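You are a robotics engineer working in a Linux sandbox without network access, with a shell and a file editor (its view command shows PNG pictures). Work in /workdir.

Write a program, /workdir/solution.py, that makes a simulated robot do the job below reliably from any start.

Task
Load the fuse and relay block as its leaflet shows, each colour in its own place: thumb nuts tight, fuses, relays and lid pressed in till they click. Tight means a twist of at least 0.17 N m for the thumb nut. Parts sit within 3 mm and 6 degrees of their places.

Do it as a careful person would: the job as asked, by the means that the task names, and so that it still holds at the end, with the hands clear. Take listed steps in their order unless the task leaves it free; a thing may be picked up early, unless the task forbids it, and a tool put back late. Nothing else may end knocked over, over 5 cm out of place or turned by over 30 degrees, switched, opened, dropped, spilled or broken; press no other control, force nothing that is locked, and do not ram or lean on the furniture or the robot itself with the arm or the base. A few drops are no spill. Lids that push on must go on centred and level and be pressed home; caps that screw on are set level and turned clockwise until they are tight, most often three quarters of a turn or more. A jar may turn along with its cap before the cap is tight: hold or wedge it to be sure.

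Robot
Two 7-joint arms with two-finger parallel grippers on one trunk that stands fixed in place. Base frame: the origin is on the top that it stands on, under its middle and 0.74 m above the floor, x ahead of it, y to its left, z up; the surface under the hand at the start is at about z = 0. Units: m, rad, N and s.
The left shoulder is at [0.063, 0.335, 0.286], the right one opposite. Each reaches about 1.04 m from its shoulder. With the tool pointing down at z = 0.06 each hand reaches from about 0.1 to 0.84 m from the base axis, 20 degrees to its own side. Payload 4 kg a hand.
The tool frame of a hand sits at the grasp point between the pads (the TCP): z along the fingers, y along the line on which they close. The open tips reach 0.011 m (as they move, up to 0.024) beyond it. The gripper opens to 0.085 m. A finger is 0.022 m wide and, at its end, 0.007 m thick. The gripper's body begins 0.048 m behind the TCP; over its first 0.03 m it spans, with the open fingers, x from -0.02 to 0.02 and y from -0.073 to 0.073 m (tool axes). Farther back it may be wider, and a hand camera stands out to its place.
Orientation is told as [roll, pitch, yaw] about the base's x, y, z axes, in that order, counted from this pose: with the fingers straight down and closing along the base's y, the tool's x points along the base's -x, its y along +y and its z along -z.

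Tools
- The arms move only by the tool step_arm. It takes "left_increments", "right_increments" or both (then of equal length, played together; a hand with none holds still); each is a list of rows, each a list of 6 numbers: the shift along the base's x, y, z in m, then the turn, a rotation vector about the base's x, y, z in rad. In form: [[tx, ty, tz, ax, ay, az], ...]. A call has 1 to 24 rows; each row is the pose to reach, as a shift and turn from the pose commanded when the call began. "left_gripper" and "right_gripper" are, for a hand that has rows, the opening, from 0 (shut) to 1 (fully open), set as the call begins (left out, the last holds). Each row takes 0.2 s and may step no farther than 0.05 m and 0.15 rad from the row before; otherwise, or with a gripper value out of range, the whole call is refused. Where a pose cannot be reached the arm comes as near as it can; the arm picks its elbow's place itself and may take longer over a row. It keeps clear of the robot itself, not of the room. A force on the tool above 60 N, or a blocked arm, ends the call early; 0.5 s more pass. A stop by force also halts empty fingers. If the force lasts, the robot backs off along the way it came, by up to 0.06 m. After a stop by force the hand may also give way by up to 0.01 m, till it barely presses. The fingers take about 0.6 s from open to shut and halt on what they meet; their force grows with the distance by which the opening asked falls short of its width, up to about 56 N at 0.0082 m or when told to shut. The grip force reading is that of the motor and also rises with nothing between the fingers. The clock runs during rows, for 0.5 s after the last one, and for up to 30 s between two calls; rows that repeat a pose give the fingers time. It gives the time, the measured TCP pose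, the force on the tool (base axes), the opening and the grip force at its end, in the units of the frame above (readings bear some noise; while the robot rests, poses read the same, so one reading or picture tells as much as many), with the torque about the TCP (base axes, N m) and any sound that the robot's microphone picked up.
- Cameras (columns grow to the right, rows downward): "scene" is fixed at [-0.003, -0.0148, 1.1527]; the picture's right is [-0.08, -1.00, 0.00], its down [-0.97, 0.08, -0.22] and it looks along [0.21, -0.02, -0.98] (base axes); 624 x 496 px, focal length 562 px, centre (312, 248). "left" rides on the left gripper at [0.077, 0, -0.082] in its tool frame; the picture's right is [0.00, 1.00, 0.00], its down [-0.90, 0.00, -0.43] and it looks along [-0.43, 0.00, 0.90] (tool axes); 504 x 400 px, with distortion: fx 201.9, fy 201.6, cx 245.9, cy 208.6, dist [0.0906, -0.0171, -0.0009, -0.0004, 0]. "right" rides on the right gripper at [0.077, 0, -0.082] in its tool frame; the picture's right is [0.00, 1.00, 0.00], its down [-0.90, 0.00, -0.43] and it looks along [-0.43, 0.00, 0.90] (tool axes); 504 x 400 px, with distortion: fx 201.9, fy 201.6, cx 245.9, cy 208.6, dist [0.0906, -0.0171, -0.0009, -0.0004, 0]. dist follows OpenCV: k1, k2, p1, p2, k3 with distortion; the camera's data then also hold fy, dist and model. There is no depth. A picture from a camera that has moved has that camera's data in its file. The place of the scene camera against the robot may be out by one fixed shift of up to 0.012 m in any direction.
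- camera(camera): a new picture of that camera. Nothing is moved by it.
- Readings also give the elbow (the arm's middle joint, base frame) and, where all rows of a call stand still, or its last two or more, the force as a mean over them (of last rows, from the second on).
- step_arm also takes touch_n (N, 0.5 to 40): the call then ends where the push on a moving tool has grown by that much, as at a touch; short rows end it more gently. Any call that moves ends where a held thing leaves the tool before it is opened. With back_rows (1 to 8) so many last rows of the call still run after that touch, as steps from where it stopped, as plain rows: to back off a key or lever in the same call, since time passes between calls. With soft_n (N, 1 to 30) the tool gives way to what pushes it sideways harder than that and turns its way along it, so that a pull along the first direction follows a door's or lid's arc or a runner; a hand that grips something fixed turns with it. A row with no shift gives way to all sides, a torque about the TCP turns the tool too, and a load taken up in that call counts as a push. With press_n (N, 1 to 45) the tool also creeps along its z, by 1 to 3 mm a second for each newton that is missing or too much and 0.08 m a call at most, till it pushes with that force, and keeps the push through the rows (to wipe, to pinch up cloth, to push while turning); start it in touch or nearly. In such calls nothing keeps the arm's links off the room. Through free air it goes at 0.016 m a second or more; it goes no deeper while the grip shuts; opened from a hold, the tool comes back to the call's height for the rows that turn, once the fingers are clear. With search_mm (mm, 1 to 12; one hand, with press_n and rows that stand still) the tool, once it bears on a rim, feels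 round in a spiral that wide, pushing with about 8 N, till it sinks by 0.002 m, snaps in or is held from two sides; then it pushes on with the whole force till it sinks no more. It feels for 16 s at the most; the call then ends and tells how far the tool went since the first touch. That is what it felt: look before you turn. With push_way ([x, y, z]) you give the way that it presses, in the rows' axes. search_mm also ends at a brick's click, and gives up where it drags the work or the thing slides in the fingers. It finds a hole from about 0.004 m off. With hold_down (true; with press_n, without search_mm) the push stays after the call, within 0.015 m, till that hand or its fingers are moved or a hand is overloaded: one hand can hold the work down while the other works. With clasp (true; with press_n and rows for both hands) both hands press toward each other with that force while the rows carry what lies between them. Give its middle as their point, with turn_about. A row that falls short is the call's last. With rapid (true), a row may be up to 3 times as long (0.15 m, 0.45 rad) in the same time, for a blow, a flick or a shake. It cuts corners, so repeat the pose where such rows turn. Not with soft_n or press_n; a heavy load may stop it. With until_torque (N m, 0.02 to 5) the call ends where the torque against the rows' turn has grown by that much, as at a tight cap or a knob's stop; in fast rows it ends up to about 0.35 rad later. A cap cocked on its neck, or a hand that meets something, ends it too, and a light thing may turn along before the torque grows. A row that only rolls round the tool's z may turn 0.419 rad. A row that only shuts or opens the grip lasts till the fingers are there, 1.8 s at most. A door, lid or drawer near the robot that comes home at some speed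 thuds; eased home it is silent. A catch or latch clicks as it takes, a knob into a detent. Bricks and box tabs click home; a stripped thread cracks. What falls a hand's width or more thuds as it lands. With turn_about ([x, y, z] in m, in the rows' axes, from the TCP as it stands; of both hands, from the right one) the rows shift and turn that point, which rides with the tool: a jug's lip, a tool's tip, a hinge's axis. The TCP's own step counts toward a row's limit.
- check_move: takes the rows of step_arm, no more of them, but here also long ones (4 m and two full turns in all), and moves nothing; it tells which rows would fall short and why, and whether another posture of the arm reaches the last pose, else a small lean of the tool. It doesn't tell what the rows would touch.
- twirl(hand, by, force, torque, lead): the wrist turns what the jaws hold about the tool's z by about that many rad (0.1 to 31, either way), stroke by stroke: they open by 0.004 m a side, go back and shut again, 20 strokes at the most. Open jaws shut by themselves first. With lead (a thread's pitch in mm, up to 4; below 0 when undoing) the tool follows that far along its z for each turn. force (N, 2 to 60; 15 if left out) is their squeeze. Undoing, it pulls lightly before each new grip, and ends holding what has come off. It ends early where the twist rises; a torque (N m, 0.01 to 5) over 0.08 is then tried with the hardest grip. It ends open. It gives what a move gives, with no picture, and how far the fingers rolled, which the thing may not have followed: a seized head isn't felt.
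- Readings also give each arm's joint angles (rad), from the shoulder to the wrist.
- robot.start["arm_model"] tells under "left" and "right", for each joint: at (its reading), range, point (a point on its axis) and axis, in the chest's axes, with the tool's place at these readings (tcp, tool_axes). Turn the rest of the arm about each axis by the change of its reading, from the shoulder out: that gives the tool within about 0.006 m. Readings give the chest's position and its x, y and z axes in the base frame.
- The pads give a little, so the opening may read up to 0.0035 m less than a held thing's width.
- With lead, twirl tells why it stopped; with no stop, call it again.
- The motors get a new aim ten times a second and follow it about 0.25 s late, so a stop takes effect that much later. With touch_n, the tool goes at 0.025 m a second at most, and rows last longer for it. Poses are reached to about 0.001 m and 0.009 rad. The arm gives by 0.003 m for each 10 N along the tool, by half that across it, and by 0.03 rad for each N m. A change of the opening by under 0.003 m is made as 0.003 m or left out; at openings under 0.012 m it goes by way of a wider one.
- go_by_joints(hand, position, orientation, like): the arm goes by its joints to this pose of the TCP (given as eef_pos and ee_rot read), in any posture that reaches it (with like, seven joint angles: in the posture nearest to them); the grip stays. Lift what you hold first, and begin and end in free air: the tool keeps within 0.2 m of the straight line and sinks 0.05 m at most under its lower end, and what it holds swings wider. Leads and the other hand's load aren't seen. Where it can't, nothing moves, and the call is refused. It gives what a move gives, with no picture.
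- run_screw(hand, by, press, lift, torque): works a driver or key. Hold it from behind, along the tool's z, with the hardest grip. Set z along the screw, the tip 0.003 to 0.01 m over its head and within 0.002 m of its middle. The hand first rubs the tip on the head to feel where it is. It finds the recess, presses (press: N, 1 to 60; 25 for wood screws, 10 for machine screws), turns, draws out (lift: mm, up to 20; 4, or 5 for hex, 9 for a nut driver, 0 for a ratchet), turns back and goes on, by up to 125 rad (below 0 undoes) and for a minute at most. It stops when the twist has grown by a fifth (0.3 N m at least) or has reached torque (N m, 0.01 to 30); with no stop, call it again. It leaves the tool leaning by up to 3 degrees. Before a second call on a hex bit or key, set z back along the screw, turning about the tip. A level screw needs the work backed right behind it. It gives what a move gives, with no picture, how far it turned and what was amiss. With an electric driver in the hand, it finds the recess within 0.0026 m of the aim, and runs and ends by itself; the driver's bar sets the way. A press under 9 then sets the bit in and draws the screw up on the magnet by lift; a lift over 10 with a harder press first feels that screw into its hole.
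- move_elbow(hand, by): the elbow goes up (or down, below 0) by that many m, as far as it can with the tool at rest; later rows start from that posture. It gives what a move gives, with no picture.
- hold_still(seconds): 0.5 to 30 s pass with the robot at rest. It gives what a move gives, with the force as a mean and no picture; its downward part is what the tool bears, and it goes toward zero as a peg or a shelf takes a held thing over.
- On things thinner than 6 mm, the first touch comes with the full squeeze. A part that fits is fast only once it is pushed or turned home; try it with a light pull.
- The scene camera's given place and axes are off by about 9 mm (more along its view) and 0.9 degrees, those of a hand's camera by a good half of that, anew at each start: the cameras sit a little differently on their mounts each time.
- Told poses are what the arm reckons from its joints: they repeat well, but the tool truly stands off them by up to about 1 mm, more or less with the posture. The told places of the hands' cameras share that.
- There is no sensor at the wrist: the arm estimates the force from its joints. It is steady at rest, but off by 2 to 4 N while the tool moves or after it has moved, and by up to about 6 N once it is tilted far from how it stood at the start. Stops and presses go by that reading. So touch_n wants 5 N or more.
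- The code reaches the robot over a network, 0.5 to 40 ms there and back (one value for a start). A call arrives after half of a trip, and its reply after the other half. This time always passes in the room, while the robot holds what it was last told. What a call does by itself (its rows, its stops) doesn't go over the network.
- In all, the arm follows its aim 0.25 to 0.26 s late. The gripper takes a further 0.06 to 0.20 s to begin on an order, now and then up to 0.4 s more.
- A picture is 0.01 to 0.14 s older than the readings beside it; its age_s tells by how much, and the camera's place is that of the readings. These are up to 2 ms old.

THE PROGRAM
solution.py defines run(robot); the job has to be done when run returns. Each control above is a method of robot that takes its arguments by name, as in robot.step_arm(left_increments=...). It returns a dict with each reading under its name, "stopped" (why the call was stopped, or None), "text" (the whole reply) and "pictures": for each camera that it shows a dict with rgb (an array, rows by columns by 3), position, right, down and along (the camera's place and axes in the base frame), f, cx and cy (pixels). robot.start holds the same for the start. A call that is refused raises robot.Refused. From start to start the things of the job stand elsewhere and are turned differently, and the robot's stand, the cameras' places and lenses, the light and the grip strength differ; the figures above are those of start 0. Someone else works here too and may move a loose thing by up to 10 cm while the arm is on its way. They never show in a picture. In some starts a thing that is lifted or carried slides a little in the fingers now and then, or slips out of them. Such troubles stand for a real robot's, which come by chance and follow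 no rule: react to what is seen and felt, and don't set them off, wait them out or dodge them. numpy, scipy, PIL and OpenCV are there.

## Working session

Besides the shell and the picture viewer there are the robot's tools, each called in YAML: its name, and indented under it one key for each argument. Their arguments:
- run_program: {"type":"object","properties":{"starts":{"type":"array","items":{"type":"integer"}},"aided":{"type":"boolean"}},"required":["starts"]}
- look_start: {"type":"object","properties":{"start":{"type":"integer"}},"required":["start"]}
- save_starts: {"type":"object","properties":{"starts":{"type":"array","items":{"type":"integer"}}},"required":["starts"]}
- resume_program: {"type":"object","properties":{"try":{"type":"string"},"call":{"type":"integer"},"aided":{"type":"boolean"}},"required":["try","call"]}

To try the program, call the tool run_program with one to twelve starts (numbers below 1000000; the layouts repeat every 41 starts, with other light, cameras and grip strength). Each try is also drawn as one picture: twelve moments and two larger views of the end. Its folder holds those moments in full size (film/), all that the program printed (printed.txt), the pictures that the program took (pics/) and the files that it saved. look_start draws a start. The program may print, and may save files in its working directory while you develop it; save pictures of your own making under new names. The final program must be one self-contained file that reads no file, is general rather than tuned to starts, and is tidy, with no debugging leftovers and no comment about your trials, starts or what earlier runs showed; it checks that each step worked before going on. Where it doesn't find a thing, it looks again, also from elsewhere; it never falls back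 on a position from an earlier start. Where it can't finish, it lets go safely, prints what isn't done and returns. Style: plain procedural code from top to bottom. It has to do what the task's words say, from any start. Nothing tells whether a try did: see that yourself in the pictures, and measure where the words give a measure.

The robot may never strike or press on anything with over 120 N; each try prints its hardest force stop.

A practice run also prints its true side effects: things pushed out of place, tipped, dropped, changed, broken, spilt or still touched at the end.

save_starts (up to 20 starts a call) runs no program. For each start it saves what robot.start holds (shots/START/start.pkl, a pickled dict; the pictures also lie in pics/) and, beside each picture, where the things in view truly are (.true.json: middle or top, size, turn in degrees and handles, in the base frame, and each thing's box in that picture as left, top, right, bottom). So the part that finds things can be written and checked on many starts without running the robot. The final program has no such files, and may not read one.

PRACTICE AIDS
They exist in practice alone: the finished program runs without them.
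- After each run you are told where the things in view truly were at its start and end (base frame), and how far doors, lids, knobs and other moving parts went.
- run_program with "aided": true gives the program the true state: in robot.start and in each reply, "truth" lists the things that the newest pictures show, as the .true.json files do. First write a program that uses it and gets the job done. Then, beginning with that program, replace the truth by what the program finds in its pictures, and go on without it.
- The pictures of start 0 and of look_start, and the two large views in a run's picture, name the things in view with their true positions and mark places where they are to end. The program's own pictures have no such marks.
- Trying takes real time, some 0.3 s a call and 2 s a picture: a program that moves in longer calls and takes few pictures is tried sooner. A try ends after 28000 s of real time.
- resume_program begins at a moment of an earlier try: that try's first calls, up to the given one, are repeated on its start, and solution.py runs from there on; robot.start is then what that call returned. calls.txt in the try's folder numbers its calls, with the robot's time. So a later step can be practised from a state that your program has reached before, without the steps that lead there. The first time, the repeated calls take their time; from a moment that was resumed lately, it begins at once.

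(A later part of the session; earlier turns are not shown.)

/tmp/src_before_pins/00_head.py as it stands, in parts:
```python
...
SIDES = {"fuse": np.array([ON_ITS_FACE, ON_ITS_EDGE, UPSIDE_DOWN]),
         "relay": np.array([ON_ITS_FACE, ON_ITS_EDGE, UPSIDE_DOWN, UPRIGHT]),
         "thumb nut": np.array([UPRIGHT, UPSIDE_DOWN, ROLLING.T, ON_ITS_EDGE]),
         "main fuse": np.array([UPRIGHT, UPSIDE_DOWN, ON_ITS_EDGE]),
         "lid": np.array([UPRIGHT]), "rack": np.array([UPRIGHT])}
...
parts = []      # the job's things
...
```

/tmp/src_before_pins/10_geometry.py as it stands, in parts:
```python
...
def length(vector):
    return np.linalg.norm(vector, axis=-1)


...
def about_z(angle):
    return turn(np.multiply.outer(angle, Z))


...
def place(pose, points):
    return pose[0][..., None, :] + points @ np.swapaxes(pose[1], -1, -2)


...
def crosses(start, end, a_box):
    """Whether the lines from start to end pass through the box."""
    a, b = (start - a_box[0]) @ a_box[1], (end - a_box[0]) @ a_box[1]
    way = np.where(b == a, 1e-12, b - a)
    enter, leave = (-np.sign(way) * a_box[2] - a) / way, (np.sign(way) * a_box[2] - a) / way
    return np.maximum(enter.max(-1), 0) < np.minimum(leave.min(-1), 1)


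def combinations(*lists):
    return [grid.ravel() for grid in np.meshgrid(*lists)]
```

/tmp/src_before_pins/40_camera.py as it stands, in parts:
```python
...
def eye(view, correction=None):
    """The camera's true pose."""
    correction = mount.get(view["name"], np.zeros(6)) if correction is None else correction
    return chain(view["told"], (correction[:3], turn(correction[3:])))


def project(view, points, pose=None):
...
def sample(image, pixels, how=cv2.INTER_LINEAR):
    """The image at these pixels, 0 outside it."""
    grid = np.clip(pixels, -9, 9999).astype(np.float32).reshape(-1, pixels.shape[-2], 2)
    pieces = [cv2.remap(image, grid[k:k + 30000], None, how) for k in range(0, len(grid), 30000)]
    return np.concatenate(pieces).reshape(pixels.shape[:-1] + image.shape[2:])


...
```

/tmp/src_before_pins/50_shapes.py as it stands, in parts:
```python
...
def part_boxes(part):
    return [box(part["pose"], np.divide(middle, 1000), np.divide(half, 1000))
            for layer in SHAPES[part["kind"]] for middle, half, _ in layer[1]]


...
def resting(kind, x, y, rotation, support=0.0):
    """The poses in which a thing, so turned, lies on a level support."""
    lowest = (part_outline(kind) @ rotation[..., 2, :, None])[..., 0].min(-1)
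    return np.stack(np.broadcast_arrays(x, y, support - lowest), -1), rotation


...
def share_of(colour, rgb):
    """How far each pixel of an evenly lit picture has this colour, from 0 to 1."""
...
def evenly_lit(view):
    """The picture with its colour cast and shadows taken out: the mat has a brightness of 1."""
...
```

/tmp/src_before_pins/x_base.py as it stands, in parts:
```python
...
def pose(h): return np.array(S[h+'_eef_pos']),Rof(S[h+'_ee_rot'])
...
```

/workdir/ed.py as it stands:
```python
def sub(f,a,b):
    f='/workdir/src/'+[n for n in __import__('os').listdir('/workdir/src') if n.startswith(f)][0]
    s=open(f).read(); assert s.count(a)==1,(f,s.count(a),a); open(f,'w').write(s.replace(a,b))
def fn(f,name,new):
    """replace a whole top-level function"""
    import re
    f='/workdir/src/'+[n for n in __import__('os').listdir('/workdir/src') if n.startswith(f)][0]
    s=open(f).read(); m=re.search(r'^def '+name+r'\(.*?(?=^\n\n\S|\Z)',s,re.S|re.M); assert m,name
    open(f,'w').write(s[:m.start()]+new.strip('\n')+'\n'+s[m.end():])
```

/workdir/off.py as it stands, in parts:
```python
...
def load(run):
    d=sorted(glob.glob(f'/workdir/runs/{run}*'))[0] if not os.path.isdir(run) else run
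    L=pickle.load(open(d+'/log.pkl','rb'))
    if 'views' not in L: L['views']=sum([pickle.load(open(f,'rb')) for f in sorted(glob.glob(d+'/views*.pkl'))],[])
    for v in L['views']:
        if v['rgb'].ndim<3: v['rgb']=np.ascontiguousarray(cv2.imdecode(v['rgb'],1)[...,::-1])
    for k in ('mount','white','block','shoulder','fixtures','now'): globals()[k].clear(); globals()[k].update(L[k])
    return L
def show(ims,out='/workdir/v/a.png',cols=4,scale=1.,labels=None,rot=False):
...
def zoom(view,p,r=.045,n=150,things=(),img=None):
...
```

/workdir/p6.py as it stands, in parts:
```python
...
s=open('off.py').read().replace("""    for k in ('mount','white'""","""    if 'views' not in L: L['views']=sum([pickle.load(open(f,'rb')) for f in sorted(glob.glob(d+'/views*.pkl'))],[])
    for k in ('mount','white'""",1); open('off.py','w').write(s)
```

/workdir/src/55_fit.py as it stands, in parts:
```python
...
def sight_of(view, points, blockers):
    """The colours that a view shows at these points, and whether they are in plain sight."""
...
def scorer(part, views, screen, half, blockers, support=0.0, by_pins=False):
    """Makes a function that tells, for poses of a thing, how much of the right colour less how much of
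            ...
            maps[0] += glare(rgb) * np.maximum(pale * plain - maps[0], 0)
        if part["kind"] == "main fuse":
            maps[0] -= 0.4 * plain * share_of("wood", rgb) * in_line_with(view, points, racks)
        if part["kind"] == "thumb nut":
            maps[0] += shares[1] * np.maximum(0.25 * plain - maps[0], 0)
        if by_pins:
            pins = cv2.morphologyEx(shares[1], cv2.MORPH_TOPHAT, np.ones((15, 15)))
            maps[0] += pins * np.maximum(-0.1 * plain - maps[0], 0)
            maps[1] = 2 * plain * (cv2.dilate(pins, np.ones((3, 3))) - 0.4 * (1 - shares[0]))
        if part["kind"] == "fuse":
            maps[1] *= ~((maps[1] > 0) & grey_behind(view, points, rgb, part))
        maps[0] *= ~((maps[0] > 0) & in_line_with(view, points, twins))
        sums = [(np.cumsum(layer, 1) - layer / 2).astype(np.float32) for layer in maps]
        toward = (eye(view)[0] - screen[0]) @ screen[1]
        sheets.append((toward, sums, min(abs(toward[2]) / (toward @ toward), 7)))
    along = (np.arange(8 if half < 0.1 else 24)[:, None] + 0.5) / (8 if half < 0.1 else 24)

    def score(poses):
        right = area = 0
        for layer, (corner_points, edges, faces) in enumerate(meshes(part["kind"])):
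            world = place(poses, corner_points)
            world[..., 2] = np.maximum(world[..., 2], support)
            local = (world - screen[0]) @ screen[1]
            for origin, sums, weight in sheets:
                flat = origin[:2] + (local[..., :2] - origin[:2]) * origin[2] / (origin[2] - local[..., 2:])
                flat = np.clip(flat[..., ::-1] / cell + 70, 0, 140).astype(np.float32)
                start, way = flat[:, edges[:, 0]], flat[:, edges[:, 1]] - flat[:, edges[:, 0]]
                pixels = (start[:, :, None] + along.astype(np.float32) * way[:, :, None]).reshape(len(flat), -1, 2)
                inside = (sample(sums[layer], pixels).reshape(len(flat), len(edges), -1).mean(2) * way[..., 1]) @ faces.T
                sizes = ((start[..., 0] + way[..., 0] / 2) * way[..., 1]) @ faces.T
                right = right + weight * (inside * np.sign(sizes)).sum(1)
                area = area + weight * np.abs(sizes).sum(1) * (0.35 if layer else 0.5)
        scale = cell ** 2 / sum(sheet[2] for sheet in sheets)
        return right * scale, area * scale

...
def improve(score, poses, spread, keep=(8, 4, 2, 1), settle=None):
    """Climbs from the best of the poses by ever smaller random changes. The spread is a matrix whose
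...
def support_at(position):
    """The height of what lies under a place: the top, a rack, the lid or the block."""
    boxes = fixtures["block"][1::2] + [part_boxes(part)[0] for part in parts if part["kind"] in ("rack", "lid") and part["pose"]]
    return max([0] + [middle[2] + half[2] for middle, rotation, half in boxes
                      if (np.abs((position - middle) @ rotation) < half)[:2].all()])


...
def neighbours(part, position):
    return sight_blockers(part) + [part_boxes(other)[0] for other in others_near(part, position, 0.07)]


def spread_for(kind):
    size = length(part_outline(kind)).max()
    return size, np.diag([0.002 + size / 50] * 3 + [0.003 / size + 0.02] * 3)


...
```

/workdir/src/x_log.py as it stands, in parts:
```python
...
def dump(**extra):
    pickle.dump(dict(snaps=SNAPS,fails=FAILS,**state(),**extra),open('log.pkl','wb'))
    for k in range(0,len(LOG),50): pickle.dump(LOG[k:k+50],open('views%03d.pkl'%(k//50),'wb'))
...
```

```bash
cd /workdir && cat > seg.sh <<'E'
#!/bin/bash
# seg.sh RUN CALL [n] : trace of the step that begins at that call
awk -v c="c$2]" '/ == /{on=($2==c)} on' runs/$1/trace.txt | grep -v "looked for.*true-bel\|unwind" | cut -c1-${W:-165} | head -${3:-30}
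E
chmod +x seg.sh; ./seg.sh 040_start88 1550 34; echo; ./seg.sh 040_start83 1344 42; echo; ./seg.sh 040_start85 520 36
```

```text
[2994 c1550] == teal relay [0.0, -89.7]
[2994 c1550]   take right direct [578.8, -231.5, 11.0] up[1.0, 0.0, 0.0] v3.0 w28 gap8 tilt60
[2999 c1553]     refit [0.5, 1.2, 0.0] 0.0deg fill 0.85 true-bel [-2.3, -2.7, 0.0] tilt 90 yaw -19.0
[3009 c1561]       step p [490.6, -210.6, 121.1] F [0.6, 2.0, 1.8] w 48.3 | heard: thud
[3010 c1562]   !TESTDROP teal relay [544.0, -250.6, 121.2]
[3010 c1562]   !lost teal relay [490.6, -210.5, 120.9] True
[3118 c1639]   closer [616.8, -174.9, 19.8] up[-0.09, 0.03, 1.0] true-bel [-1.8, 2.9, 2.2] tilt 180 yaw 65.0
[3118 c1639]   !nudge teal relay [616.8, -174.9, 19.8] up[-0.09, 0.03, 1.0] None
[3118 c1639]   !make room
[3118 c1639]   !lost teal relay [616.8, -174.9, 19.8] False
[3147 c1657]   closer [615.3, -164.4, 14.4] up[0.98, 0.21, -0.04] true-bel [-0.3, -7.6, 7.6] tilt 180 yaw 65.0
[3147 c1657]   !nudge teal relay [615.3, -164.4, 14.4] up[0.98, 0.21, -0.04] None
[3147 c1657]   !make room
[3147 c1657]   !lost teal relay [615.3, -164.4, 14.4] False
[3160 c1664]     short right [0.564, -0.174, 0.177] [0.35, 0.37, 0.44, -0.09, -0.55, 2.98] right hand would fall short: row 11, 12, 13, 14, 15, 16, 17, 18, 19, 20, 2
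[3278 c1740]   closer [614.2, -176.1, 23.3] up[-0.03, 0.75, -0.66] true-bel [0.8, 4.1, -1.3] tilt 180 yaw 65.0
[3278 c1740]   !nudge teal relay [614.2, -176.1, 23.3] up[-0.03, 0.75, -0.66] None
[3278 c1740]   !make room
[3278 c1740]   !lost teal relay [614.2, -176.1, 23.3] False
[3278 c1741]     short right [0.597, -0.274, 0.076] [-0.22, 0.52, 0.33, 0.58, 0.03, 1.61] right hand would fall short: row 17, 18, 19, 20, 21, 22, 23, 24 (row 17: jo
[3278 c1742]     short right [0.597, -0.274, 0.076] [-0.22, 0.52, 0.33, 0.58, 0.03, 1.61] right hand would fall short: row 14, 15, 16, 17, 18, 19, 20, 21, 22, 23, 24
[3278 c1743]     short right [0.597, -0.274, 0.076] [-0.22, 0.52, 0.33, 0.58, 0.03, 1.61] right hand would fall short: row 15, 16, 17, 18, 19, 20, 21, 22, 23, 24 (ro
[3320 c1764]   closer [615.0, -173.8, 19.0] up[0.0, 0.0, 1.0] true-bel [0.0, 1.8, 3.0] tilt 180 yaw 65.0
[3320 c1764]   !nudge teal relay [615.0, -173.8, 19.0] up[0.0, 0.0, 1.0] None
[3320 c1764]   !make room
[3320 c1764]   !lost teal relay [615.0, -173.8, 19.0] False
[3447 c1838]   closer [616.3, -176.1, 19.0] up[0.0, 0.0, 1.0] true-bel [-1.3, 4.1, 3.0] tilt 180 yaw 65.0
[3447 c1838]   !nudge teal relay [616.3, -176.1, 19.0] up[0.0, 0.0, 1.0] None
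[3447 c1838]   !make room
[3447 c1838]   !lost teal relay [616.3, -176.1, 19.0] False
[3545 c1910]   closer [614.9, -173.0, 21.1] up[-0.04, 0.91, -0.42] true-bel [0.1, 1.0, 0.9] tilt 180 yaw 65.0
[3545 c1910]   !nudge teal relay [614.9, -173.0, 21.1] up[-0.04, 0.91, -0.42] None
[3545 c1910]   !make room
[3545 c1910]   !lost teal relay [614.9, -173.0, 21.1] False

[2591 c1344] == black relay [49.0, -39.7]
[2591 c1344]   take right direct [236.8, -484.7, 11.0] up[1.0, 0.0, 0.0] v2.7 w28 gap8 tilt60
[2595 c1347]     refit [-1.2, -0.5, 0.0] 0.8deg fill 0.79 true-bel [-0.6, -1.9, -0.0] tilt 90 yaw 7.0
[2606 c1356]   !TESTDROP black relay [223.3, -472.2, 106.7]
[2606 c1356]   !lost black relay [238.1, -430.7, 106.6] True
[2612 c1365]   !elbow step_arm right 69.4 [1.82, 0.85, 0.87, 2.4, -0.04, 0.77, -2.27] [209.0, -283.5, 95.3]
[2616 c1366]   !elbow move_elbow right 183.8 [1.48, 0.7, 0.38, 2.38, 0.34, 0.82, -2.79] [209.0, -283.3, 95.2]
[2631 c1376]   closer [212.9, -392.4, 11.0] up[1.0, 0.0, 0.0] true-bel [1.1, 0.4, 3.0] tilt 90 yaw -142.0
[2631 c1376]   take right direct [212.9, -392.4, 11.0] up[1.0, 0.0, 0.0] v1.4 w28 gap8 tilt60
[2635 c1379]     refit [5.8, 3.1, 0.0] 4.9deg fill 0.46 true-bel [-4.7, -2.7, 3.0] tilt 90 yaw -142.0
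[2635 c1379]   !lost black relay [212.9, -392.4, 11.0] False
[2635 c1379]   !take failed
[2654 c1397]   closer [213.5, -392.4, 11.0] up[1.0, 0.0, 0.0] true-bel [0.5, 0.4, 3.0] tilt 90 yaw -142.0
[2654 c1397]   take right direct [213.5, -392.4, 11.0] up[1.0, 0.0, 0.0] v1.4 w28 gap8 tilt60
[2659 c1400]     refit [5.4, 2.7, 0.0] 7.5deg fill 0.46 true-bel [-5.0, -2.3, 3.0] tilt 90 yaw -142.0
[2664 c1403]   !lost black relay [200.2, -410.8, 23.9] True
[2665 c1404]   !take failed
[2687 c1422]   closer [217.6, -391.8, 11.0] up[1.0, 0.0, 0.0] true-bel [-1.6, -1.2, 3.0] tilt 90 yaw -131.0
[2687 c1422]   take right stage [217.6, -391.8, 11.0] up[1.0, 0.0, 0.0] v4.3 w28 gap8 tilt30
[2693 c1425]     refit [-5.7, -7.0, 0.0] 7.1deg fill 0.51 true-bel [4.1, 5.8, 3.0] tilt 90 yaw -131.0
[2693 c1425]   !lost black relay [217.6, -391.8, 11.0] False
[2693 c1425]   !take failed
[2717 c1444]   closer [215.0, -394.3, 11.0] up[1.0, 0.0, 0.0] true-bel [1.0, 1.3, 3.0] tilt 90 yaw -131.0
[2717 c1444]   take right stage [215.0, -394.3, 11.0] up[1.0, 0.0, 0.0] v4.6 w28 gap8 tilt30
[2724 c1447]     refit [-3.2, -4.4, 0.0] 7.7deg fill 0.52 true-bel [4.3, 5.7, 3.0] tilt 90 yaw -131.0
[2729 c1450]   !lost black relay [213.4, -396.4, 34.1] True
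[2731 c1451]   !take failed
[2755 c1469]   closer [215.0, -394.2, 11.0] up[1.0, 0.0, 0.0] true-bel [1.0, 0.2, 3.0] tilt 90 yaw -132.0
[2755 c1469]   take right stage [215.0, -394.2, 11.0] up[1.0, 0.0, 0.0] v4.2 w28 gap8 tilt30
[2761 c1472]     refit [4.3, 0.9, 0.0] 5.2deg fill 0.56 true-bel [-3.3, -0.7, 3.0] tilt 90 yaw -132.0
[2765 c1474]       step p [219.5, -393.1, 42.5] F [-0.8, -1.9, 2.6] w 44.3 | stopped in row 13 (right hand): TOUCH
[2767 c1475]   !lost black relay [219.3, -393.3, 11.0] False
[2767 c1475]   !take failed
[2788 c1493]   !elbow move_elbow right 178.2 [1.49, 0.73, 0.33, 2.26, 0.23, 0.95, -2.8] [193.8, -244.6, 90.7]
[2790 c1494]   closer [214.8, -395.4, 11.0] up[1.0, 0.0, 0.0] true-bel [1.2, 1.4, 3.0] tilt 90 yaw -132.0
[2790 c1494]   !nudge black relay [214.8, -395.4, 11.0] up[1.0, 0.0, 0.0] ('right', [232.7, -434.7, 30.0], [-0.36, 0.21, -0.91], [-16.6, 61.8, 0.0])
[2805 c1498]       step p [232.7, -435.3, 36.3] F [-0.1, -0.9, 1.3] w 0.0 | stopped in row 14 (right hand): TOUCH
[2806 c1500]   !lost black relay [214.9, -395.9, 17.3] True
[2832 c1519]   closer [214.7, -395.5, 11.0] up[1.0, 0.0, 0.0] true-bel [1.3, 1.5, 3.0] tilt 90 yaw -132.0
[2832 c1519]   !nudge black relay [214.7, -395.5, 11.0] up[1.0, 0.0, 0.0] ('right', [213.8, -364.9, 30.0], [-0.36, 0.21, -0.91], [37.3, -139.1, 0.0])
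[2857 c1527]   !lost black relay [252.3, -534.4, 11.0] True
[2883 c1546]   closer [210.7, -474.1, 11.0] up[1.0, 0.0, 0.0] true-bel [-0.7, -0.9, 3.0] tilt 90 yaw 145.0

[1284 c520] == blue fuse [-5.0, 73.0]
[1284 c520]   take right direct [305.2, -339.9, 4.5] up[1.0, 0.0, 0.0] v-0.3 w29 gap8 tilt60
[1294 c525]     refit [-0.7, -1.0, 0.0] 1.0deg fill 0.88 true-bel [1.6, 0.9, 0.5] tilt 90 yaw 22.0
[1306 c534]   !TESTDROP blue fuse [319.5, -244.6, 114.7]
[1306 c534]   !lost blue fuse [318.4, -215.8, 114.7] True
[1347 c557]   closer [381.9, -251.4, 4.5] up[1.0, 0.0, 0.0] true-bel [1.1, -0.6, 0.5] tilt 90 yaw -126.0
[1347 c557]   take right stage [381.9, -251.4, 4.5] up[1.0, 0.0, 0.0] v0.8 w29 gap8 tilt0
[1352 c560]     refit [-0.8, -1.0, 0.0] 0.5deg fill 0.77 true-bel [1.9, 0.4, 0.5] tilt 90 yaw -126.0
[1356 c562]       step p [382.1, -251.6, 33.7] F [-1.1, 0.2, 0.8] w 45.2 | stopped in row 13 (right hand): TOUCH
[1357 c563]   !lost blue fuse [381.1, -252.4, 4.5] False
[1357 c563]   !take failed
[1389 c583]   closer [381.6, -251.4, 4.5] up[1.0, 0.0, 0.0] true-bel [1.4, -0.6, 0.5] tilt 90 yaw -126.0
[1389 c583]   take right stage [381.6, -251.4, 4.5] up[1.0, 0.0, 0.0] v0.8 w29 gap8 tilt0
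[1398 c587]     refit [0.8, 0.2, 0.0] 1.0deg fill 0.82 true-bel [0.6, -0.8, 0.5] tilt 90 yaw -126.0
[1402 c589]       step p [383.6, -250.3, 34.1] F [-1.1, 0.4, 0.6] w 45.2 | stopped in row 13 (right hand): TOUCH
[1404 c590]   !lost blue fuse [382.4, -251.2, 4.5] False
[1404 c590]   !take failed
[1434 c610]   closer [381.5, -251.5, 4.5] up[1.0, 0.0, 0.0] true-bel [1.5, -0.5, 0.5] tilt 90 yaw -126.0
[1434 c610]   take left stage [381.5, -251.5, 4.5] up[1.0, 0.0, 0.0] v0.2 w29 gap8 tilt0
[1447 c616]     refit [-1.2, 0.6, 0.0] 1.4deg fill 0.80 true-bel [2.7, -1.1, 0.5] tilt 90 yaw -126.0
[1452 c618]       step p [381.5, -249.6, 33.5] F [0.2, 2.0, 0.6] w 45.5 | stopped in row 14 (left hand): TOUCH
[1453 c619]   !lost blue fuse [380.3, -250.9, 4.5] False
[1453 c619]   !take failed
[1487 c640]   closer [381.3, -251.8, 4.5] up[1.0, 0.0, 0.0] true-bel [1.7, -0.2, 0.5] tilt 90 yaw -126.0
[1487 c640]   take left stage [381.3, -251.8, 4.5] up[1.0, 0.0, 0.0] v0.1 w29 gap8 tilt0
[1497 c644]     refit [0.7, -1.5, 0.0] 2.1deg fill 0.79 true-bel [0.9, 1.3, 0.5] tilt 90 yaw -126.0
[1501 c646]       step p [383.7, -251.7, 33.2] F [0.5, 2.7, 1.2] w 45.2 | stopped in row 14 (left hand): TOUCH
[1502 c647]   !lost blue fuse [382.1, -253.3, 4.5] False
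[1502 c647]   !take failed
[1541 c668]   closer [381.1, -251.7, 4.5] up[1.0, 0.0, 0.0] true-bel [1.9, -0.3, 0.5] tilt 90 yaw -126.0
[1541 c668]   take left stage [381.1, -251.7, 4.5] up[1.0, 0.0, 0.0] v-0.0 w29 gap8 tilt30
[1547 c671]     refit [-0.9, 1.0, 0.0] 0.6deg fill 0.93 true-bel [2.8, -1.3, 0.5] tilt 90 yaw -126.0
[1552 c673]       step p [384.2, -247.0, 34.4] F [-0.2, 3.0, 0.3] w 45.2 | stopped in row 14 (left hand): TOUCH
[1553 c674]   !lost blue fuse [380.2, -250.7, 4.5] False
[1553 c674]   !take failed
[1591 c697]   closer [381.6, -251.7, 4.5] up[1.0, 0.0, 0.0] true-bel [1.4, -0.3, 0.5] tilt 90 yaw -126.0
```

```bash
cd /workdir && cat > zz.py <<'E'
from off import *
def strip(run,t0,t1,p,r=.05,n=170,count=8,kind=None,tags=('close_ups','take','set_down')):
    L=load(run); ims=[];lab=[]
    for k,v in enumerate(L['views']):
        if t0<=v['time']<=t1 and v['tag'] in tags and len(ims)<count:
            th=[(q['kind'],q['pose']) for q in v['state']['parts'] if q['pose'] and length(q['pose'][0]-p)<.1 and q['kind']==kind]
            ims.append(zoom(v,np.array(p),r,n,th)); lab.append('%d %s %d'%(k,v['tag'][:5],v['time']))
    while len(ims)<count: ims.append(0*ims[0]); lab.append('')
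    return ims,lab
def strips(*a,cols=8):
    S=[strip(*x) for x in a]; show(sum([s[0] for s in S],[]),cols=cols,labels=sum([s[1] for s in S],[]))
E
python3 -c "
from zz import *
strips(('040_start88',3010,3150,(.615,-.172,.022),.06),('040_start83',2610,2660,(.214,-.392,.014),.05),('040_start85',1310,1400,(.383,-.252,.005),.06,170,8,'rack'))"
```

```text
(no output)
```

View /workdir/v/a.png

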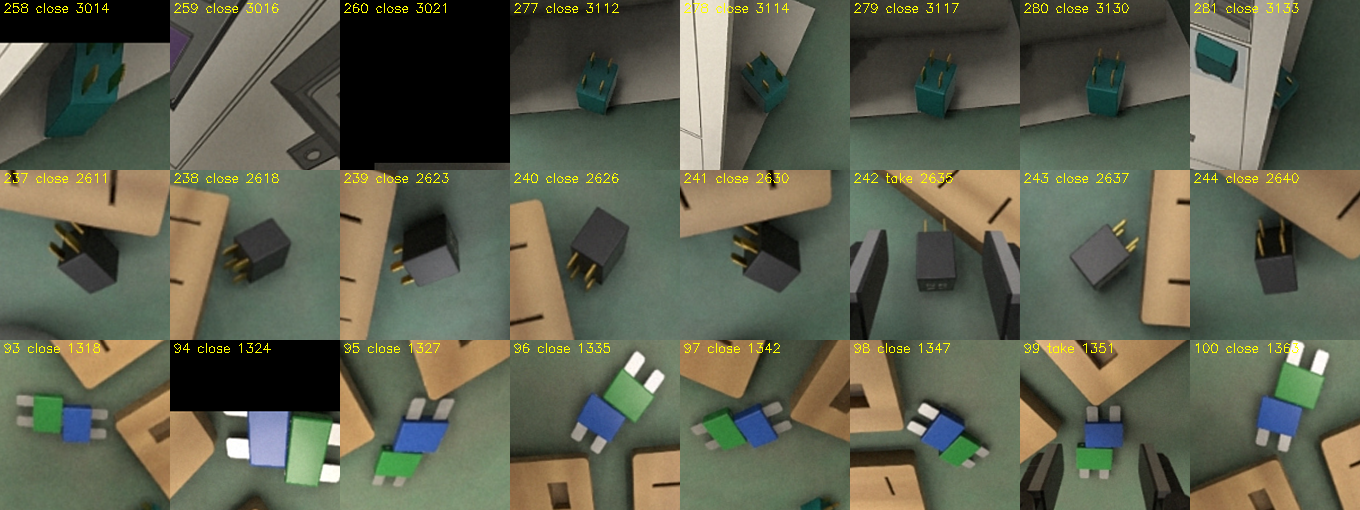

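```bash
cd /workdir && cat > conf.py <<'E'
import sys,re,collections,numpy as np
C=collections.Counter(); bad=[]
for d in sys.argv[1:]:
    last=None
    for l in open(d+'/trace.txt'):
        m=re.match(r'\[(\d+) c(\d+)\]   looked for (\w+) (.*?) (\[.*?\]) up(\[.*?\]) None true-bel (\[.*?\]) tilt (\d+)',l)
        if not m: continue
        p,u,e=(np.array(eval(m.group(k))) for k in (5,6,7)); tilt=int(m.group(8)); kind=m.group(4)
        if np.linalg.norm(e)>25: C[kind,'no truth']+=1; continue
        key=(d,kind,tuple(((p+e)/6).round()))
        if key==last: continue
        last=key
        tb=np.degrees(np.arccos(np.clip(u[2],-1,1)))
        ok=abs(e[2])<2.2 and abs(tb-tilt)<12 and np.linalg.norm(e[:2])<4.5
        C[kind,'z%d t%d'%(round(p[2]+e[2]),round(tilt/15)*15),ok]+=1
        if not ok: bad.append('%s t%s %s %s %s up%s err%s tilt %d'%(d[5:],m.group(1),m.group(3),kind,p.round().tolist(),u.tolist(),e.round().tolist(),tilt))
for k in sorted(C,key=str): print(k,C[k],end='; ')
print(); print('\n'.join(bad))
E
python3 conf.py runs/040_*
```

```text
('fuse', 'z11 t120', np.True_) 1; ('fuse', 'z15 t90', np.False_) 1; ('fuse', 'z15 t90', np.True_) 8; ('fuse', 'z17 t180', np.True_) 4; ('fuse', 'z21 t90', np.True_) 1; ('fuse', 'z43 t0', np.False_) 1; ('fuse', 'z49 t90', np.False_) 2; ('fuse', 'z49 t90', np.True_) 1; ('fuse', 'z5 t90', np.False_) 1; ('fuse', 'z5 t90', np.True_) 59; ('fuse', 'z55 t105', np.False_) 1; ('fuse', 'z55 t90', np.False_) 1; ('fuse', 'z59 t90', np.True_) 1; ('fuse', 'z7 t105', np.False_) 1; ('fuse', 'z8 t105', np.False_) 1; ('fuse', 'z9 t90', np.True_) 1; ('main fuse', 'z57 t0', np.True_) 1; ('main fuse', 'z7 t0', np.True_) 6; ('relay', 'z11 t90', np.True_) 27; ('relay', 'z14 t90', np.False_) 12; ('relay', 'z14 t90', np.True_) 5; ('relay', 'z17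 t105', np.True_) 1; ('relay', 'z18 t120', np.True_) 1; ('relay', 'z19 t0', np.True_) 1; ('relay', 'z19 t180', np.True_) 1; ('relay', 'z20 t120', np.True_) 1; ('relay', 'z22 t180', np.False_) 3; ('relay', 'z27 t90', np.True_) 3; ('relay', 'z30 t90', np.True_) 1; ('relay', 'z55 t90', np.True_) 1; ('thumb nut', 'no truth') 9; ('thumb nut', 'z11 t75', np.False_) 1; ('thumb nut', 'z12 t90', np.False_) 1; ('thumb nut', 'z12 t90', np.True_) 15; ('thumb nut', 'z13 t180', np.True_) 2; 
040_start82 t1537 yellow fuse [323.0, -135.0, 49.0] up[1.0, 0.0, 0.0] err[12.0, -4.0, 0.0] tilt 90
040_start82 t2006 yellow fuse [294.0, -231.0, 4.0] up[1.0, 0.0, 0.0] err[-0.0, -1.0, 2.0] tilt 99
040_start82 t3018 black relay [147.0, -444.0, 11.0] up[1.0, 0.0, 0.0] err[-0.0, 1.0, 3.0] tilt 90
040_start83 t2348 yellow fuse [456.0, 228.0, 56.0] up[1.0, 0.0, 0.0] err[10.0, 8.0, -2.0] tilt 90
040_start83 t2631 black relay [213.0, -392.0, 11.0] up[1.0, 0.0, 0.0] err[1.0, 0.0, 3.0] tilt 90
040_start83 t2687 black relay [218.0, -392.0, 11.0] up[1.0, 0.0, 0.0] err[-2.0, -1.0, 3.0] tilt 90
040_start83 t2883 black relay [211.0, -474.0, 11.0] up[1.0, 0.0, 0.0] err[-1.0, -1.0, 3.0] tilt 90
040_start83 t2915 black relay [211.0, -470.0, 11.0] up[1.0, 0.0, 0.0] err[1.0, -1.0, 3.0] tilt 90
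040_start83 t2951 black relay [181.0, -460.0, 11.0] up[1.0, 0.0, 0.0] err[-0.0, -2.0, 3.0] tilt 90
040_start83 t2987 black relay [169.0, -447.0, 11.0] up[1.0, 0.0, 0.0] err[0.0, -1.0, 3.0] tilt 90
040_start83 t3088 black relay [142.0, -436.0, 11.0] up[1.0, 0.0, 0.0] err[-0.0, -2.0, 3.0] tilt 90
040_start83 t3149 black relay [169.0, -425.0, 11.0] up[1.0, 0.0, 0.0] err[-1.0, -1.0, 3.0] tilt 90
040_start83 t3185 black relay [140.0, -439.0, 11.0] up[1.0, 0.0, 0.0] err[0.0, -2.0, 3.0] tilt 90
040_start83 t3217 black relay [141.0, -440.0, 11.0] up[1.0, 0.0, 0.0] err[-0.0, -1.0, 3.0] tilt 90
040_start83 t3250 black relay [126.0, -456.0, 11.0] up[1.0, 0.0, 0.0] err[0.0, -2.0, 3.0] tilt 90
040_start88 t468 red thumb nut [445.0, 248.0, 16.0] up[0.0, -0.95, -0.31] err[2.0, 1.0, -4.0] tilt 71
040_start88 t1306 blue fuse [294.0, -30.0, 49.0] up[1.0, 0.0, 0.0] err[-10.0, 8.0, 0.0] tilt 90
040_start88 t1540 red fuse [421.0, -172.0, 4.0] up[1.0, 0.0, 0.0] err[0.0, -0.0, 4.0] tilt 103
040_start88 t3118 teal relay [617.0, -175.0, 20.0] up[-0.09, 0.03, 1.0] err[-2.0, 3.0, 2.0] tilt 180
040_start88 t4915 teal relay [616.0, -174.0, 19.0] up[0.0, 0.0, 1.0] err[-1.0, 2.0, 3.0] tilt 180
040_start88 t6242 teal relay [616.0, -172.0, 21.0] up[0.19, -0.09, 0.98] err[-1.0, 4.0, 1.0] tilt 180
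040_start91 t786 red thumb nut [282.0, 374.0, 16.0] up[0.0, -0.95, -0.31] err[-0.0, 1.0, -4.0] tilt 90
040_start91 t1355 blue fuse [492.0, 573.0, 4.0] up[1.0, 0.0, 0.0] err[3.0, 10.0, 0.0] tilt 90
040_start91 t1735 red fuse [360.0, 263.0, 51.0] up[0.97, -0.06, 0.25] err[-10.0, 6.0, 4.0] tilt 112
040_start91 t1920 red fuse [274.0, 262.0, 54.0] up[0.0, 0.0, -1.0] err[-0.0, -0.0, -11.0] tilt 1
040_start91 t2473 blue fuse [420.0, 349.0, 14.0] up[0.0, 1.0, 0.0] err[11.0, -5.0, 0.0] tilt 90
```

```bash
cd /workdir && cat > mkset.py <<'E'
from off import *
import re
S=[]
for d in sys.argv[1:]:
    L=load(d); V=L['views']; seen=[]
    for l in open(d+'/trace.txt'):
        m=re.match(r'\[(\d+) c(\d+)\]   looked for (\w+) (.*?) (\[.*?\]) up(\[.*?\]) None true-bel (\[.*?\]) tilt (\d+) yaw (.*)',l)
        if not m or m.group(4)=='lid': continue
        p,e=(np.array(eval(m.group(k)))/1e3 for k in (5,7)); t=int(m.group(1))
        if length(e)>.025 or sum(length(p+e-s)<.004 for s in seen)>=2: continue
        seen.append(p+e)
        k=max(i for i,v in enumerate(V) if v['time']<t+.6); vs=V[k-2:k+1]
        if any(v['tag']!='close_ups' for v in vs): continue
        for v in vs: v.pop('truth',None)
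        S.append(dict(run=d[5:],t=t,kind=m.group(4),colour=m.group(3),true=p+e,tilt=int(m.group(8)),yaw=float(m.group(9)),bel=p,
            views=[dict(v,rgb=cv2.imencode('.png',v['rgb'])[1]) for v in vs],env={k:L[k] for k in ('mount','white','block','shoulder','fixtures')}))
for kind in ('relay','fuse','thumb nut','main fuse'):
    X=[s for s in S if s['kind']==kind]
    for k in range(0,len(X),25): pickle.dump(X[k:k+25],open('/workdir/sets/%s_%s_%02d.pkl'%(kind.replace(' ','-'),sys.argv[1][5:8],k//25),'wb'))
    print(kind,len(X))
E
mkdir -p sets; python3 mkset.py runs/040_*; python3 mkset.py runs/039_*
cat > ds.py <<'E'
from off import *
def cases(kind):
  for f in sorted(glob.glob('/workdir/sets/%s_*'%kind)):
    for s in pickle.load(open(f,'rb')):
        for k,x in s['env'].items(): globals()[k].clear(); globals()[k].update(x)
        vs=[dict(v,rgb=cv2.imdecode(v['rgb'],1)) for v in s['views']]; parts[:]=vs[-1]['state']['parts']
        c=[q for q in parts if q['pose'] and q['kind']==s['kind'] and q['colour']==s['colour'] and not q['done']]
        if not c: continue
        part=min(c,key=lambda q:length(q['pose'][0]-s['true'])); part['dropped']=True
        yield s,part,vs
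def hyps(part,views,position,**kw):
    kind=part['kind']; size,spread=spread_for(kind); support=support_at(position)
    position=np.r_[position[:2],max(position[2],support+.009)]
    score=scorer(part,views,(position,np.eye(3)),1.5*size+.026,neighbours(part,position),support,**kw)
    out=[]
    for side in SIDES[kind]:
        dx,dy,yaw=combinations([-.004,0,.004],[-.004,0,.004],np.arange(24)*np.pi/12)
        out.append(improve(score,(position+np.stack([dx,dy,0*dx],1),about_z(yaw)@side),spread[[0,1,5]],settle=lambda q:resting(kind,q[0][:,0],q[0][:,1],q[1],support)))
    return out
E
cat > t63.py <<'E'
from ds import *
for s,part,vs in cases('relay'):
    z=round((s['true'][2]-support_at(s['true']))*1e3)
    k={(11,90):0,(14,90):1,(19,180):2,(19,0):3}.get((z,s['tilt']))
    if k is None: continue
    o=[]
    for bp in (False,True):
        H=hyps(part,vs,part['pose'][0],by_pins=bp); r=np.array([h[1] for h in H]); f=np.array([h[2] for h in H])
        o.append('%s m%.2f fill%.2f/%.2f'%((r*1e6).round().astype(int),r[k]/np.delete(r,k).max(),f[k],np.delete(f,k).max()))
    if k or min(float(x.split(' m')[1][:4]) for x in o)<1.12: print(s['run'][2:],s['t'],s['colour'],k,' | '.join(o))
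E
time python3 t63.py
```

```text
relay 60
fuse 88
thumb nut 19
main fuse 7
relay 11
fuse 20
thumb nut 1
main fuse 1
9_start77 1613 teal 2 [459 609 673 342] m1.11 fill0.60/0.56 | [452 590 916 398] m1.55 fill0.82/0.55
9_start79 2093 teal 2 [496 658 703 351] m1.07 fill0.58/0.55 | [416 644 945 398] m1.47 fill0.77/0.54
9_start79 3798 teal 1 [666 905 829 624] m1.09 fill0.73/0.65 | [ 931 1159  844  666] m1.24 fill0.94/0.68
0_start82 3018 black 1 [614 774 836 452] m0.93 fill0.58/0.61 | [ 836 1056  828  474] m1.26 fill0.79/0.60
0_start82 3039 black 1 [737 873 803 406] m1.09 fill0.67/0.59 | [1024 1189  758  456] m1.16 fill0.91/0.73
0_start83 2631 black 1 [841 989 836 492] m1.18 fill0.67/0.54 | [1457 1462  822  794] m1.00 fill0.99/0.94
0_start83 2654 black 1 [820 983 817 496] m1.20 fill0.66/0.53 | [1409 1455  812  765] m1.03 fill0.98/0.90
0_start83 2883 black 1 [763 916 764 488] m1.20 fill0.68/0.55 | [1414 1366  750  680] m0.97 fill1.02/0.97
0_start83 2915 black 1 [761 919 759 476] m1.21 fill0.68/0.54 | [1403 1358  748  691] m0.97 fill1.01/0.95
0_start83 2951 black 1 [739 863 723 445] m1.17 fill0.65/0.53 | [1427 1288  721  675] m0.90 fill0.97/0.97
0_start83 2987 black 1 [654 868 727 365] m1.19 fill0.63/0.51 | [1285 1291  721  599] m1.00 fill0.94/0.86
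0_start83 3011 black 1 [646 841 702 368] m1.20 fill0.59/0.47 | [1362 1321  695  625] m0.97 fill0.93/0.89
0_start83 3050 black 1 [569 794 657 311] m1.21 fill0.56/0.45 | [1171 1231  652  535] m1.05 fill0.88/0.77
0_start83 3088 black 1 [541 757 615 285] m1.23 fill0.54/0.43 | [1172 1189  632  530] m1.01 fill0.84/0.77
0_start83 3113 black 1 [511 729 587 278] m1.24 fill0.51/0.40 | [1145 1178  596  540] m1.03 fill0.82/0.74
0_start83 3149 black 1 [646 855 724 395] m1.18 fill0.64/0.52 | [1263 1257  732  622] m0.99 fill0.94/0.85
0_start83 3250 black 1 [522 731 591 270] m1.24 fill0.52/0.41 | [1163 1173  597  540] m1.01 fill0.84/0.76
0_start83 3297 black 1 [556 797 622 217] m1.28 fill0.50/0.38 | [1154 1302  614  489] m1.13 fill0.82/0.71
0_start83 3799 teal 0 [1208 1111  983  730] m1.09 fill0.87/0.86 | [1750 1474  945  775] m1.19 fill1.26/1.13
0_start85 2765 purple 2 [358 532 537 220] m1.01 fill0.44/0.45 | [256 487 680 256] m1.40 fill0.55/0.41
0_start85 2895 purple 3 [304 493 521 843] m1.62 fill0.61/0.46 | [419 498 816 846] m1.04 fill0.61/0.66
0_start85 2989 teal 1 [725 955 857 578] m1.11 fill0.79/0.68 | [1077 1289  839  610] m1.20 fill1.06/0.80
0_start88 4836 teal 0 [1033  871  928  689] m1.11 fill0.74/0.72 | [1388  984  935  704] m1.41 fill0.99/0.82
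0_start88 8668 black 0 [1075  969  915  859] m1.11 fill0.73/0.71 | [1682 1340  927  870] m1.26 fill1.15/0.97
0_start91 2917 purple 1 [696 922 883 711] m1.04 fill0.80/0.75 | [ 814 1072  858  697] m1.25 fill0.93/0.72
0_start91 3180 teal 1 [665 893 870 681] m1.03 fill0.77/0.72 | [746 988 876 680] m1.13 fill0.85/0.73
real	0m48.650s
user	0m49.478s
sys	0m0.716s
```

```bash
cd /workdir && cat > t64.py <<'E'
from ds import *
PP=np.array([(x,y+dy,z) for x in (-5.5,5.5) for y in (-8,8) for dy in (-2,2) for z in (-11,-14,-17)])/1e3
def evid(part,views,pose,dil,support):
    pts=place(pose,PP); body=part_boxes(dict(part,pose=pose))[0]; num=den=0; 
    for v in views:
        e=evenly_lit(v); key='p%d'%dil
        if key not in v:
            sh=share_of('pins',e).astype(np.float32); sh=cv2.morphologyEx(sh,cv2.MORPH_TOPHAT,np.ones((15,15)))
            v[key]=cv2.dilate(sh,np.ones((dil,dil))) if dil>1 else sh
        _,plain=sight_of(v,pts,neighbours(part,pose[0]))
        vis=plain*~crosses(eye(v)[0],pts,body)*(pts[:,2]>support)
        num+=(sample(v[key],project(v,pts))*vis).sum(); den+=vis.sum()
    return num,den
R=[]
for s,part,vs in cases('relay'):
    sup=support_at(s['true']); z=round((s['true'][2]-sup)*1e3)
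    k={(11,90):0,(14,90):1,(19,180):2,(19,0):3}.get((z,s['tilt']))
    if k is None: continue
    H=hyps(part,vs,part['pose'][0])
    R.append((s['run'][2:]+' %d '%s['t']+s['colour'],k,np.array([h[1] for h in H])*1e6,{d:np.array([evid(part,vs,h[0],d,sup) for h in H]) for d in (1,2,3)}))
pickle.dump(R,open('/tmp/R.pkl','wb'))
for n,k,r,E in R:
    if k: print(n,k,r.round(),(E[1][:,0]/(E[1][:,1]+8)).round(2),(E[3][:,0]/(E[3][:,1]+8)).round(2),E[1][:,1].round())
for d in (1,2,3):
  for w in (0,.3,.6,1,2):
    m=[]
    for n,k,r,E in R:
        x=r*(1+w*(E[d][:,0]+2)/(E[d][:,1]+8)); m.append(x[k]/np.delete(x,k).max())
    print(d,w,np.sort(m)[:10].round(2))
E
time python3 t64.py
```

```text
9_start77 1613 teal 2 [459. 609. 673. 341.] [0.08 0.   0.29 0.  ] [0.1  0.04 0.43 0.  ] [54. 54. 72.  8.]
9_start79 2093 teal 2 [496. 658. 703. 350.] [0.04 0.02 0.25 0.  ] [0.07 0.03 0.46 0.  ] [54. 53. 72.  8.]
9_start79 3798 teal 1 [666. 905. 829. 624.] [0.25 0.59 0.03 0.17] [0.46 0.81 0.05 0.17] [65. 62. 72.  4.]
0_start82 3018 black 1 [619. 774. 836. 450.] [0.   0.03 0.03 0.04] [0.01 0.07 0.06 0.14] [64. 72. 72.  8.]
0_start82 3039 black 1 [736. 873. 803. 407.] [0.39 0.72 0.   0.06] [0.54 0.82 0.01 0.18] [54. 52. 72.  8.]
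0_start83 2631 black 1 [842. 990. 837. 492.] [0.51 0.79 0.01 0.12] [0.71 0.87 0.02 0.2 ] [67. 65. 72.  8.]
0_start83 2654 black 1 [820. 983. 817. 497.] [0.48 0.79 0.   0.09] [0.65 0.87 0.01 0.23] [69. 62. 72.  8.]
0_start83 2883 black 1 [763. 916. 764. 488.] [0.55 0.8  0.   0.18] [0.73 0.89 0.   0.28] [72. 72. 72.  8.]
0_start83 2915 black 1 [760. 918. 759. 476.] [0.57 0.85 0.   0.2 ] [0.71 0.9  0.   0.27] [72. 72. 72.  8.]
0_start83 2951 black 1 [739. 862. 723. 444.] [0.62 0.85 0.   0.23] [0.77 0.9  0.   0.33] [72. 72. 72.  8.]
0_start83 2987 black 1 [654. 868. 727. 364.] [0.5  0.82 0.   0.31] [0.67 0.89 0.   0.33] [72. 72. 72.  8.]
0_start83 3011 black 1 [645. 841. 702. 369.] [0.53 0.8  0.   0.34] [0.72 0.9  0.   0.42] [72. 72. 72.  8.]
0_start83 3050 black 1 [569. 794. 657. 312.] [0.48 0.79 0.   0.18] [0.67 0.89 0.   0.36] [72. 71. 72.  8.]
0_start83 3088 black 1 [542. 757. 615. 285.] [0.54 0.8  0.   0.2 ] [0.72 0.9  0.   0.34] [72. 72. 72.  8.]
0_start83 3113 black 1 [511. 729. 587. 278.] [0.48 0.8  0.   0.17] [0.67 0.89 0.   0.22] [72. 71. 72.  8.]
0_start83 3149 black 1 [645. 855. 724. 395.] [0.54 0.81 0.   0.3 ] [0.74 0.89 0.   0.36] [72. 72. 72.  8.]
0_start83 3250 black 1 [521. 731. 591. 270.] [0.51 0.82 0.   0.19] [0.68 0.89 0.   0.34] [72. 72. 72.  8.]
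0_start83 3297 black 1 [556. 797. 622. 217.] [0.47 0.79 0.   0.16] [0.66 0.89 0.01 0.3 ] [70. 68. 72. 12.]
0_start85 2765 purple 2 [357. 532. 537. 220.] [0.02 0.04 0.15 0.  ] [0.08 0.11 0.35 0.  ] [64. 46. 72.  8.]
0_start85 2895 purple 3 [304. 493. 521. 844.] [0.06 0.01 0.13 0.02] [0.09 0.02 0.29 0.1 ] [50. 52. 72.  6.]
0_start85 2989 teal 1 [724. 956. 857. 578.] [0.35 0.73 0.   0.09] [0.57 0.86 0.   0.12] [72. 68. 72.  8.]
0_start91 2917 purple 1 [695. 923. 884. 711.] [0.17 0.56 0.04 0.  ] [0.29 0.76 0.06 0.  ] [56. 54. 72.  4.]
0_start91 3180 teal 1 [665. 892. 870. 680.] [0.17 0.41 0.03 0.  ] [0.3  0.64 0.05 0.  ] [46. 42. 72.  6.]
1 0 [0.93 1.01 1.03 1.04 1.07 1.09 1.09 1.09 1.11 1.11]
1 0.3 [0.93 1.04 1.11 1.14 1.15 1.15 1.16 1.18 1.18 1.18]
1 0.6 [0.93 1.06 1.08 1.12 1.19 1.19 1.19 1.2  1.2  1.21]
1 1 [0.93 1.01 1.1  1.13 1.19 1.21 1.22 1.22 1.22 1.22]
1 2 [0.9  0.94 1.15 1.17 1.2  1.23 1.23 1.24 1.24 1.25]
2 0 [0.93 1.01 1.03 1.04 1.07 1.09 1.09 1.09 1.11 1.11]
2 0.3 [0.93 1.05 1.09 1.14 1.15 1.16 1.17 1.17 1.17 1.18]
2 0.6 [0.93 1.09 1.09 1.1  1.15 1.17 1.18 1.18 1.18 1.19]
2 1 [0.94 1.02 1.1  1.14 1.17 1.18 1.18 1.18 1.19 1.2 ]
2 2 [0.93 0.95 1.11 1.18 1.19 1.19 1.19 1.21 1.21 1.23]
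3 0 [0.93 1.01 1.03 1.04 1.07 1.09 1.09 1.09 1.11 1.11]
3 0.3 [0.93 1.08 1.09 1.13 1.16 1.16 1.17 1.17 1.17 1.18]
3 0.6 [0.93 1.1  1.13 1.14 1.14 1.17 1.17 1.18 1.18 1.19]
3 1 [0.93 1.09 1.1  1.16 1.17 1.18 1.18 1.19 1.19 1.19]
3 2 [0.93 1.03 1.1  1.17 1.18 1.18 1.19 1.19 1.2  1.2 ]
real	0m28.182s
user	0m28.214s
sys	0m0.832s
```

```bash
cd /workdir && cp src/55_fit.py /tmp/55_keep.py && python3 - <<'E'
from ed import *
sub('55','''                right = right + weight * (inside * np.sign(sizes)).sum(1)
                area = area + weight * np.abs(sizes).sum(1) * (0.35 if layer else 0.5)''','''                worth = weight * (PA / (np.abs(sizes).sum(1) + 30) if layer and by_pins else 1)
                right = right + worth * (inside * np.sign(sizes)).sum(1)
                area = area + worth * np.abs(sizes).sum(1) * (0.35 if layer else 0.5)''')
sub('55','''maps[1] = 2 * plain * (cv2.dilate(pins, np.ones((3, 3))) - 0.4 * (1 - shares[0]))''','''maps[1] = plain * (cv2.dilate(pins, np.ones((PD, PD))) - PO * (1 - shares[0]))''')
E
cat > t65.py <<'E'
from ds import *
import off,collections
M=collections.defaultdict(list)
for s,part,vs in cases('relay'):
    sup=support_at(s['true']); z=round((s['true'][2]-sup)*1e3)
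    k={(11,90):0,(14,90):1,(19,180):2,(19,0):3}.get((z,s['tilt']))
    if k is None or (s['run']=='040_start83' and 2960<s['t']<3300): continue
    for P in [(500,1,.2),(500,3,.3),(900,1,.2),(900,3,.3),(900,3,.1),(900,1,.0)]:
        off.PA,off.PD,off.PO=P
        H=hyps(part,vs,part['pose'][0],by_pins=True); r=np.array([h[1] for h in H])
        M[P].append((r[k]/np.delete(r,k).max(),k,length((H[k][0][0]-s['true'])[:2])*1e3,H[k][2]))
for P,m in M.items(): m.sort(); print(P,' '.join('%.2f(%d)'%x[:2] for x in m[:9]),'err max %.1f'%max(x[2] for x in m),'fill',min(x[3] for x in m).round(2))
E
time python3 t65.py
```

```text
(500, 1, 0.2) 0.95(1) 1.05(0) 1.05(2) 1.06(0) 1.07(1) 1.09(0) 1.09(2) 1.10(0) 1.10(0) err max 12.6 fill 0.33
(500, 3, 0.3) 0.94(1) 1.04(0) 1.05(0) 1.08(0) 1.08(0) 1.09(0) 1.09(0) 1.09(0) 1.10(0) err max 12.4 fill 0.38
(900, 1, 0.2) 0.92(1) 1.05(0) 1.08(0) 1.09(0) 1.10(2) 1.11(0) 1.12(1) 1.12(0) 1.12(0) err max 12.5 fill 0.37
(900, 3, 0.3) 1.03(0) 1.04(0) 1.06(0) 1.08(0) 1.09(0) 1.09(0) 1.10(0) 1.10(0) 1.10(0) err max 3.7 fill 0.44
(900, 3, 0.1) 0.97(1) 1.04(0) 1.06(0) 1.08(0) 1.09(0) 1.09(0) 1.09(0) 1.09(0) 1.10(0) err max 12.3 fill 0.5
(900, 1, 0.0) 0.97(1) 1.05(0) 1.08(0) 1.09(0) 1.10(2) 1.11(0) 1.11(0) 1.11(0) 1.11(0) err max 12.7 fill 0.44
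real	2m3.900s
user	2m5.695s
sys	0m1.841s
```

```bash
cd /workdir && sed -i 's/(np.abs(sizes).sum(1) + 30)/(np.abs(sizes).sum(1) + PC)/' src/55_fit.py && sed -i 's/for P in .*/for P in [(1500,3,.3,250),(1500,3,.45,250),(1500,2,.3,250),(2000,3,.4,400),(1200,3,.4,150),(2400,2,.4,250)]:/; s/off.PA,off.PD,off.PO=P/off.PA,off.PD,off.PO,off.PC=P/' t65.py && python3 t65.py; python3 -c "
from zz import *
strips(('040_start82',3005,3040,(.147,-.443,.014),.04,170,8,'relay'),('040_start85',2880,2900,(.147,-.443,.014),.04,170,8,'relay'))"
```

```text
(1500, 3, 0.3, 250) 1.07(1) 1.09(0) 1.11(1) 1.11(3) 1.12(1) 1.12(1) 1.13(0) 1.14(1) 1.16(0) err max 3.6 fill 0.48
(1500, 3, 0.45, 250) 1.07(1) 1.08(3) 1.09(0) 1.12(0) 1.12(1) 1.12(1) 1.13(1) 1.14(1) 1.15(1) err max 4.0 fill 0.45
(1500, 2, 0.3, 250) 1.10(0) 1.12(1) 1.15(1) 1.15(0) 1.15(1) 1.17(1) 1.17(0) 1.18(0) 1.18(1) err max 3.0 fill 0.42
(2000, 3, 0.4, 400) 1.03(1) 1.04(3) 1.09(1) 1.10(1) 1.10(1) 1.11(0) 1.12(1) 1.15(0) 1.16(1) err max 3.9 fill 0.47
(1200, 3, 0.4, 150) 1.07(0) 1.09(0) 1.10(1) 1.13(0) 1.13(3) 1.13(1) 1.14(0) 1.14(0) 1.14(0) err max 3.9 fill 0.45
(2400, 2, 0.4, 250) 0.96(3) 1.11(0) 1.11(1) 1.15(1) 1.18(1) 1.18(1) 1.19(0) 1.19(1) 1.19(0) err max 3.9 fill 0.36
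```

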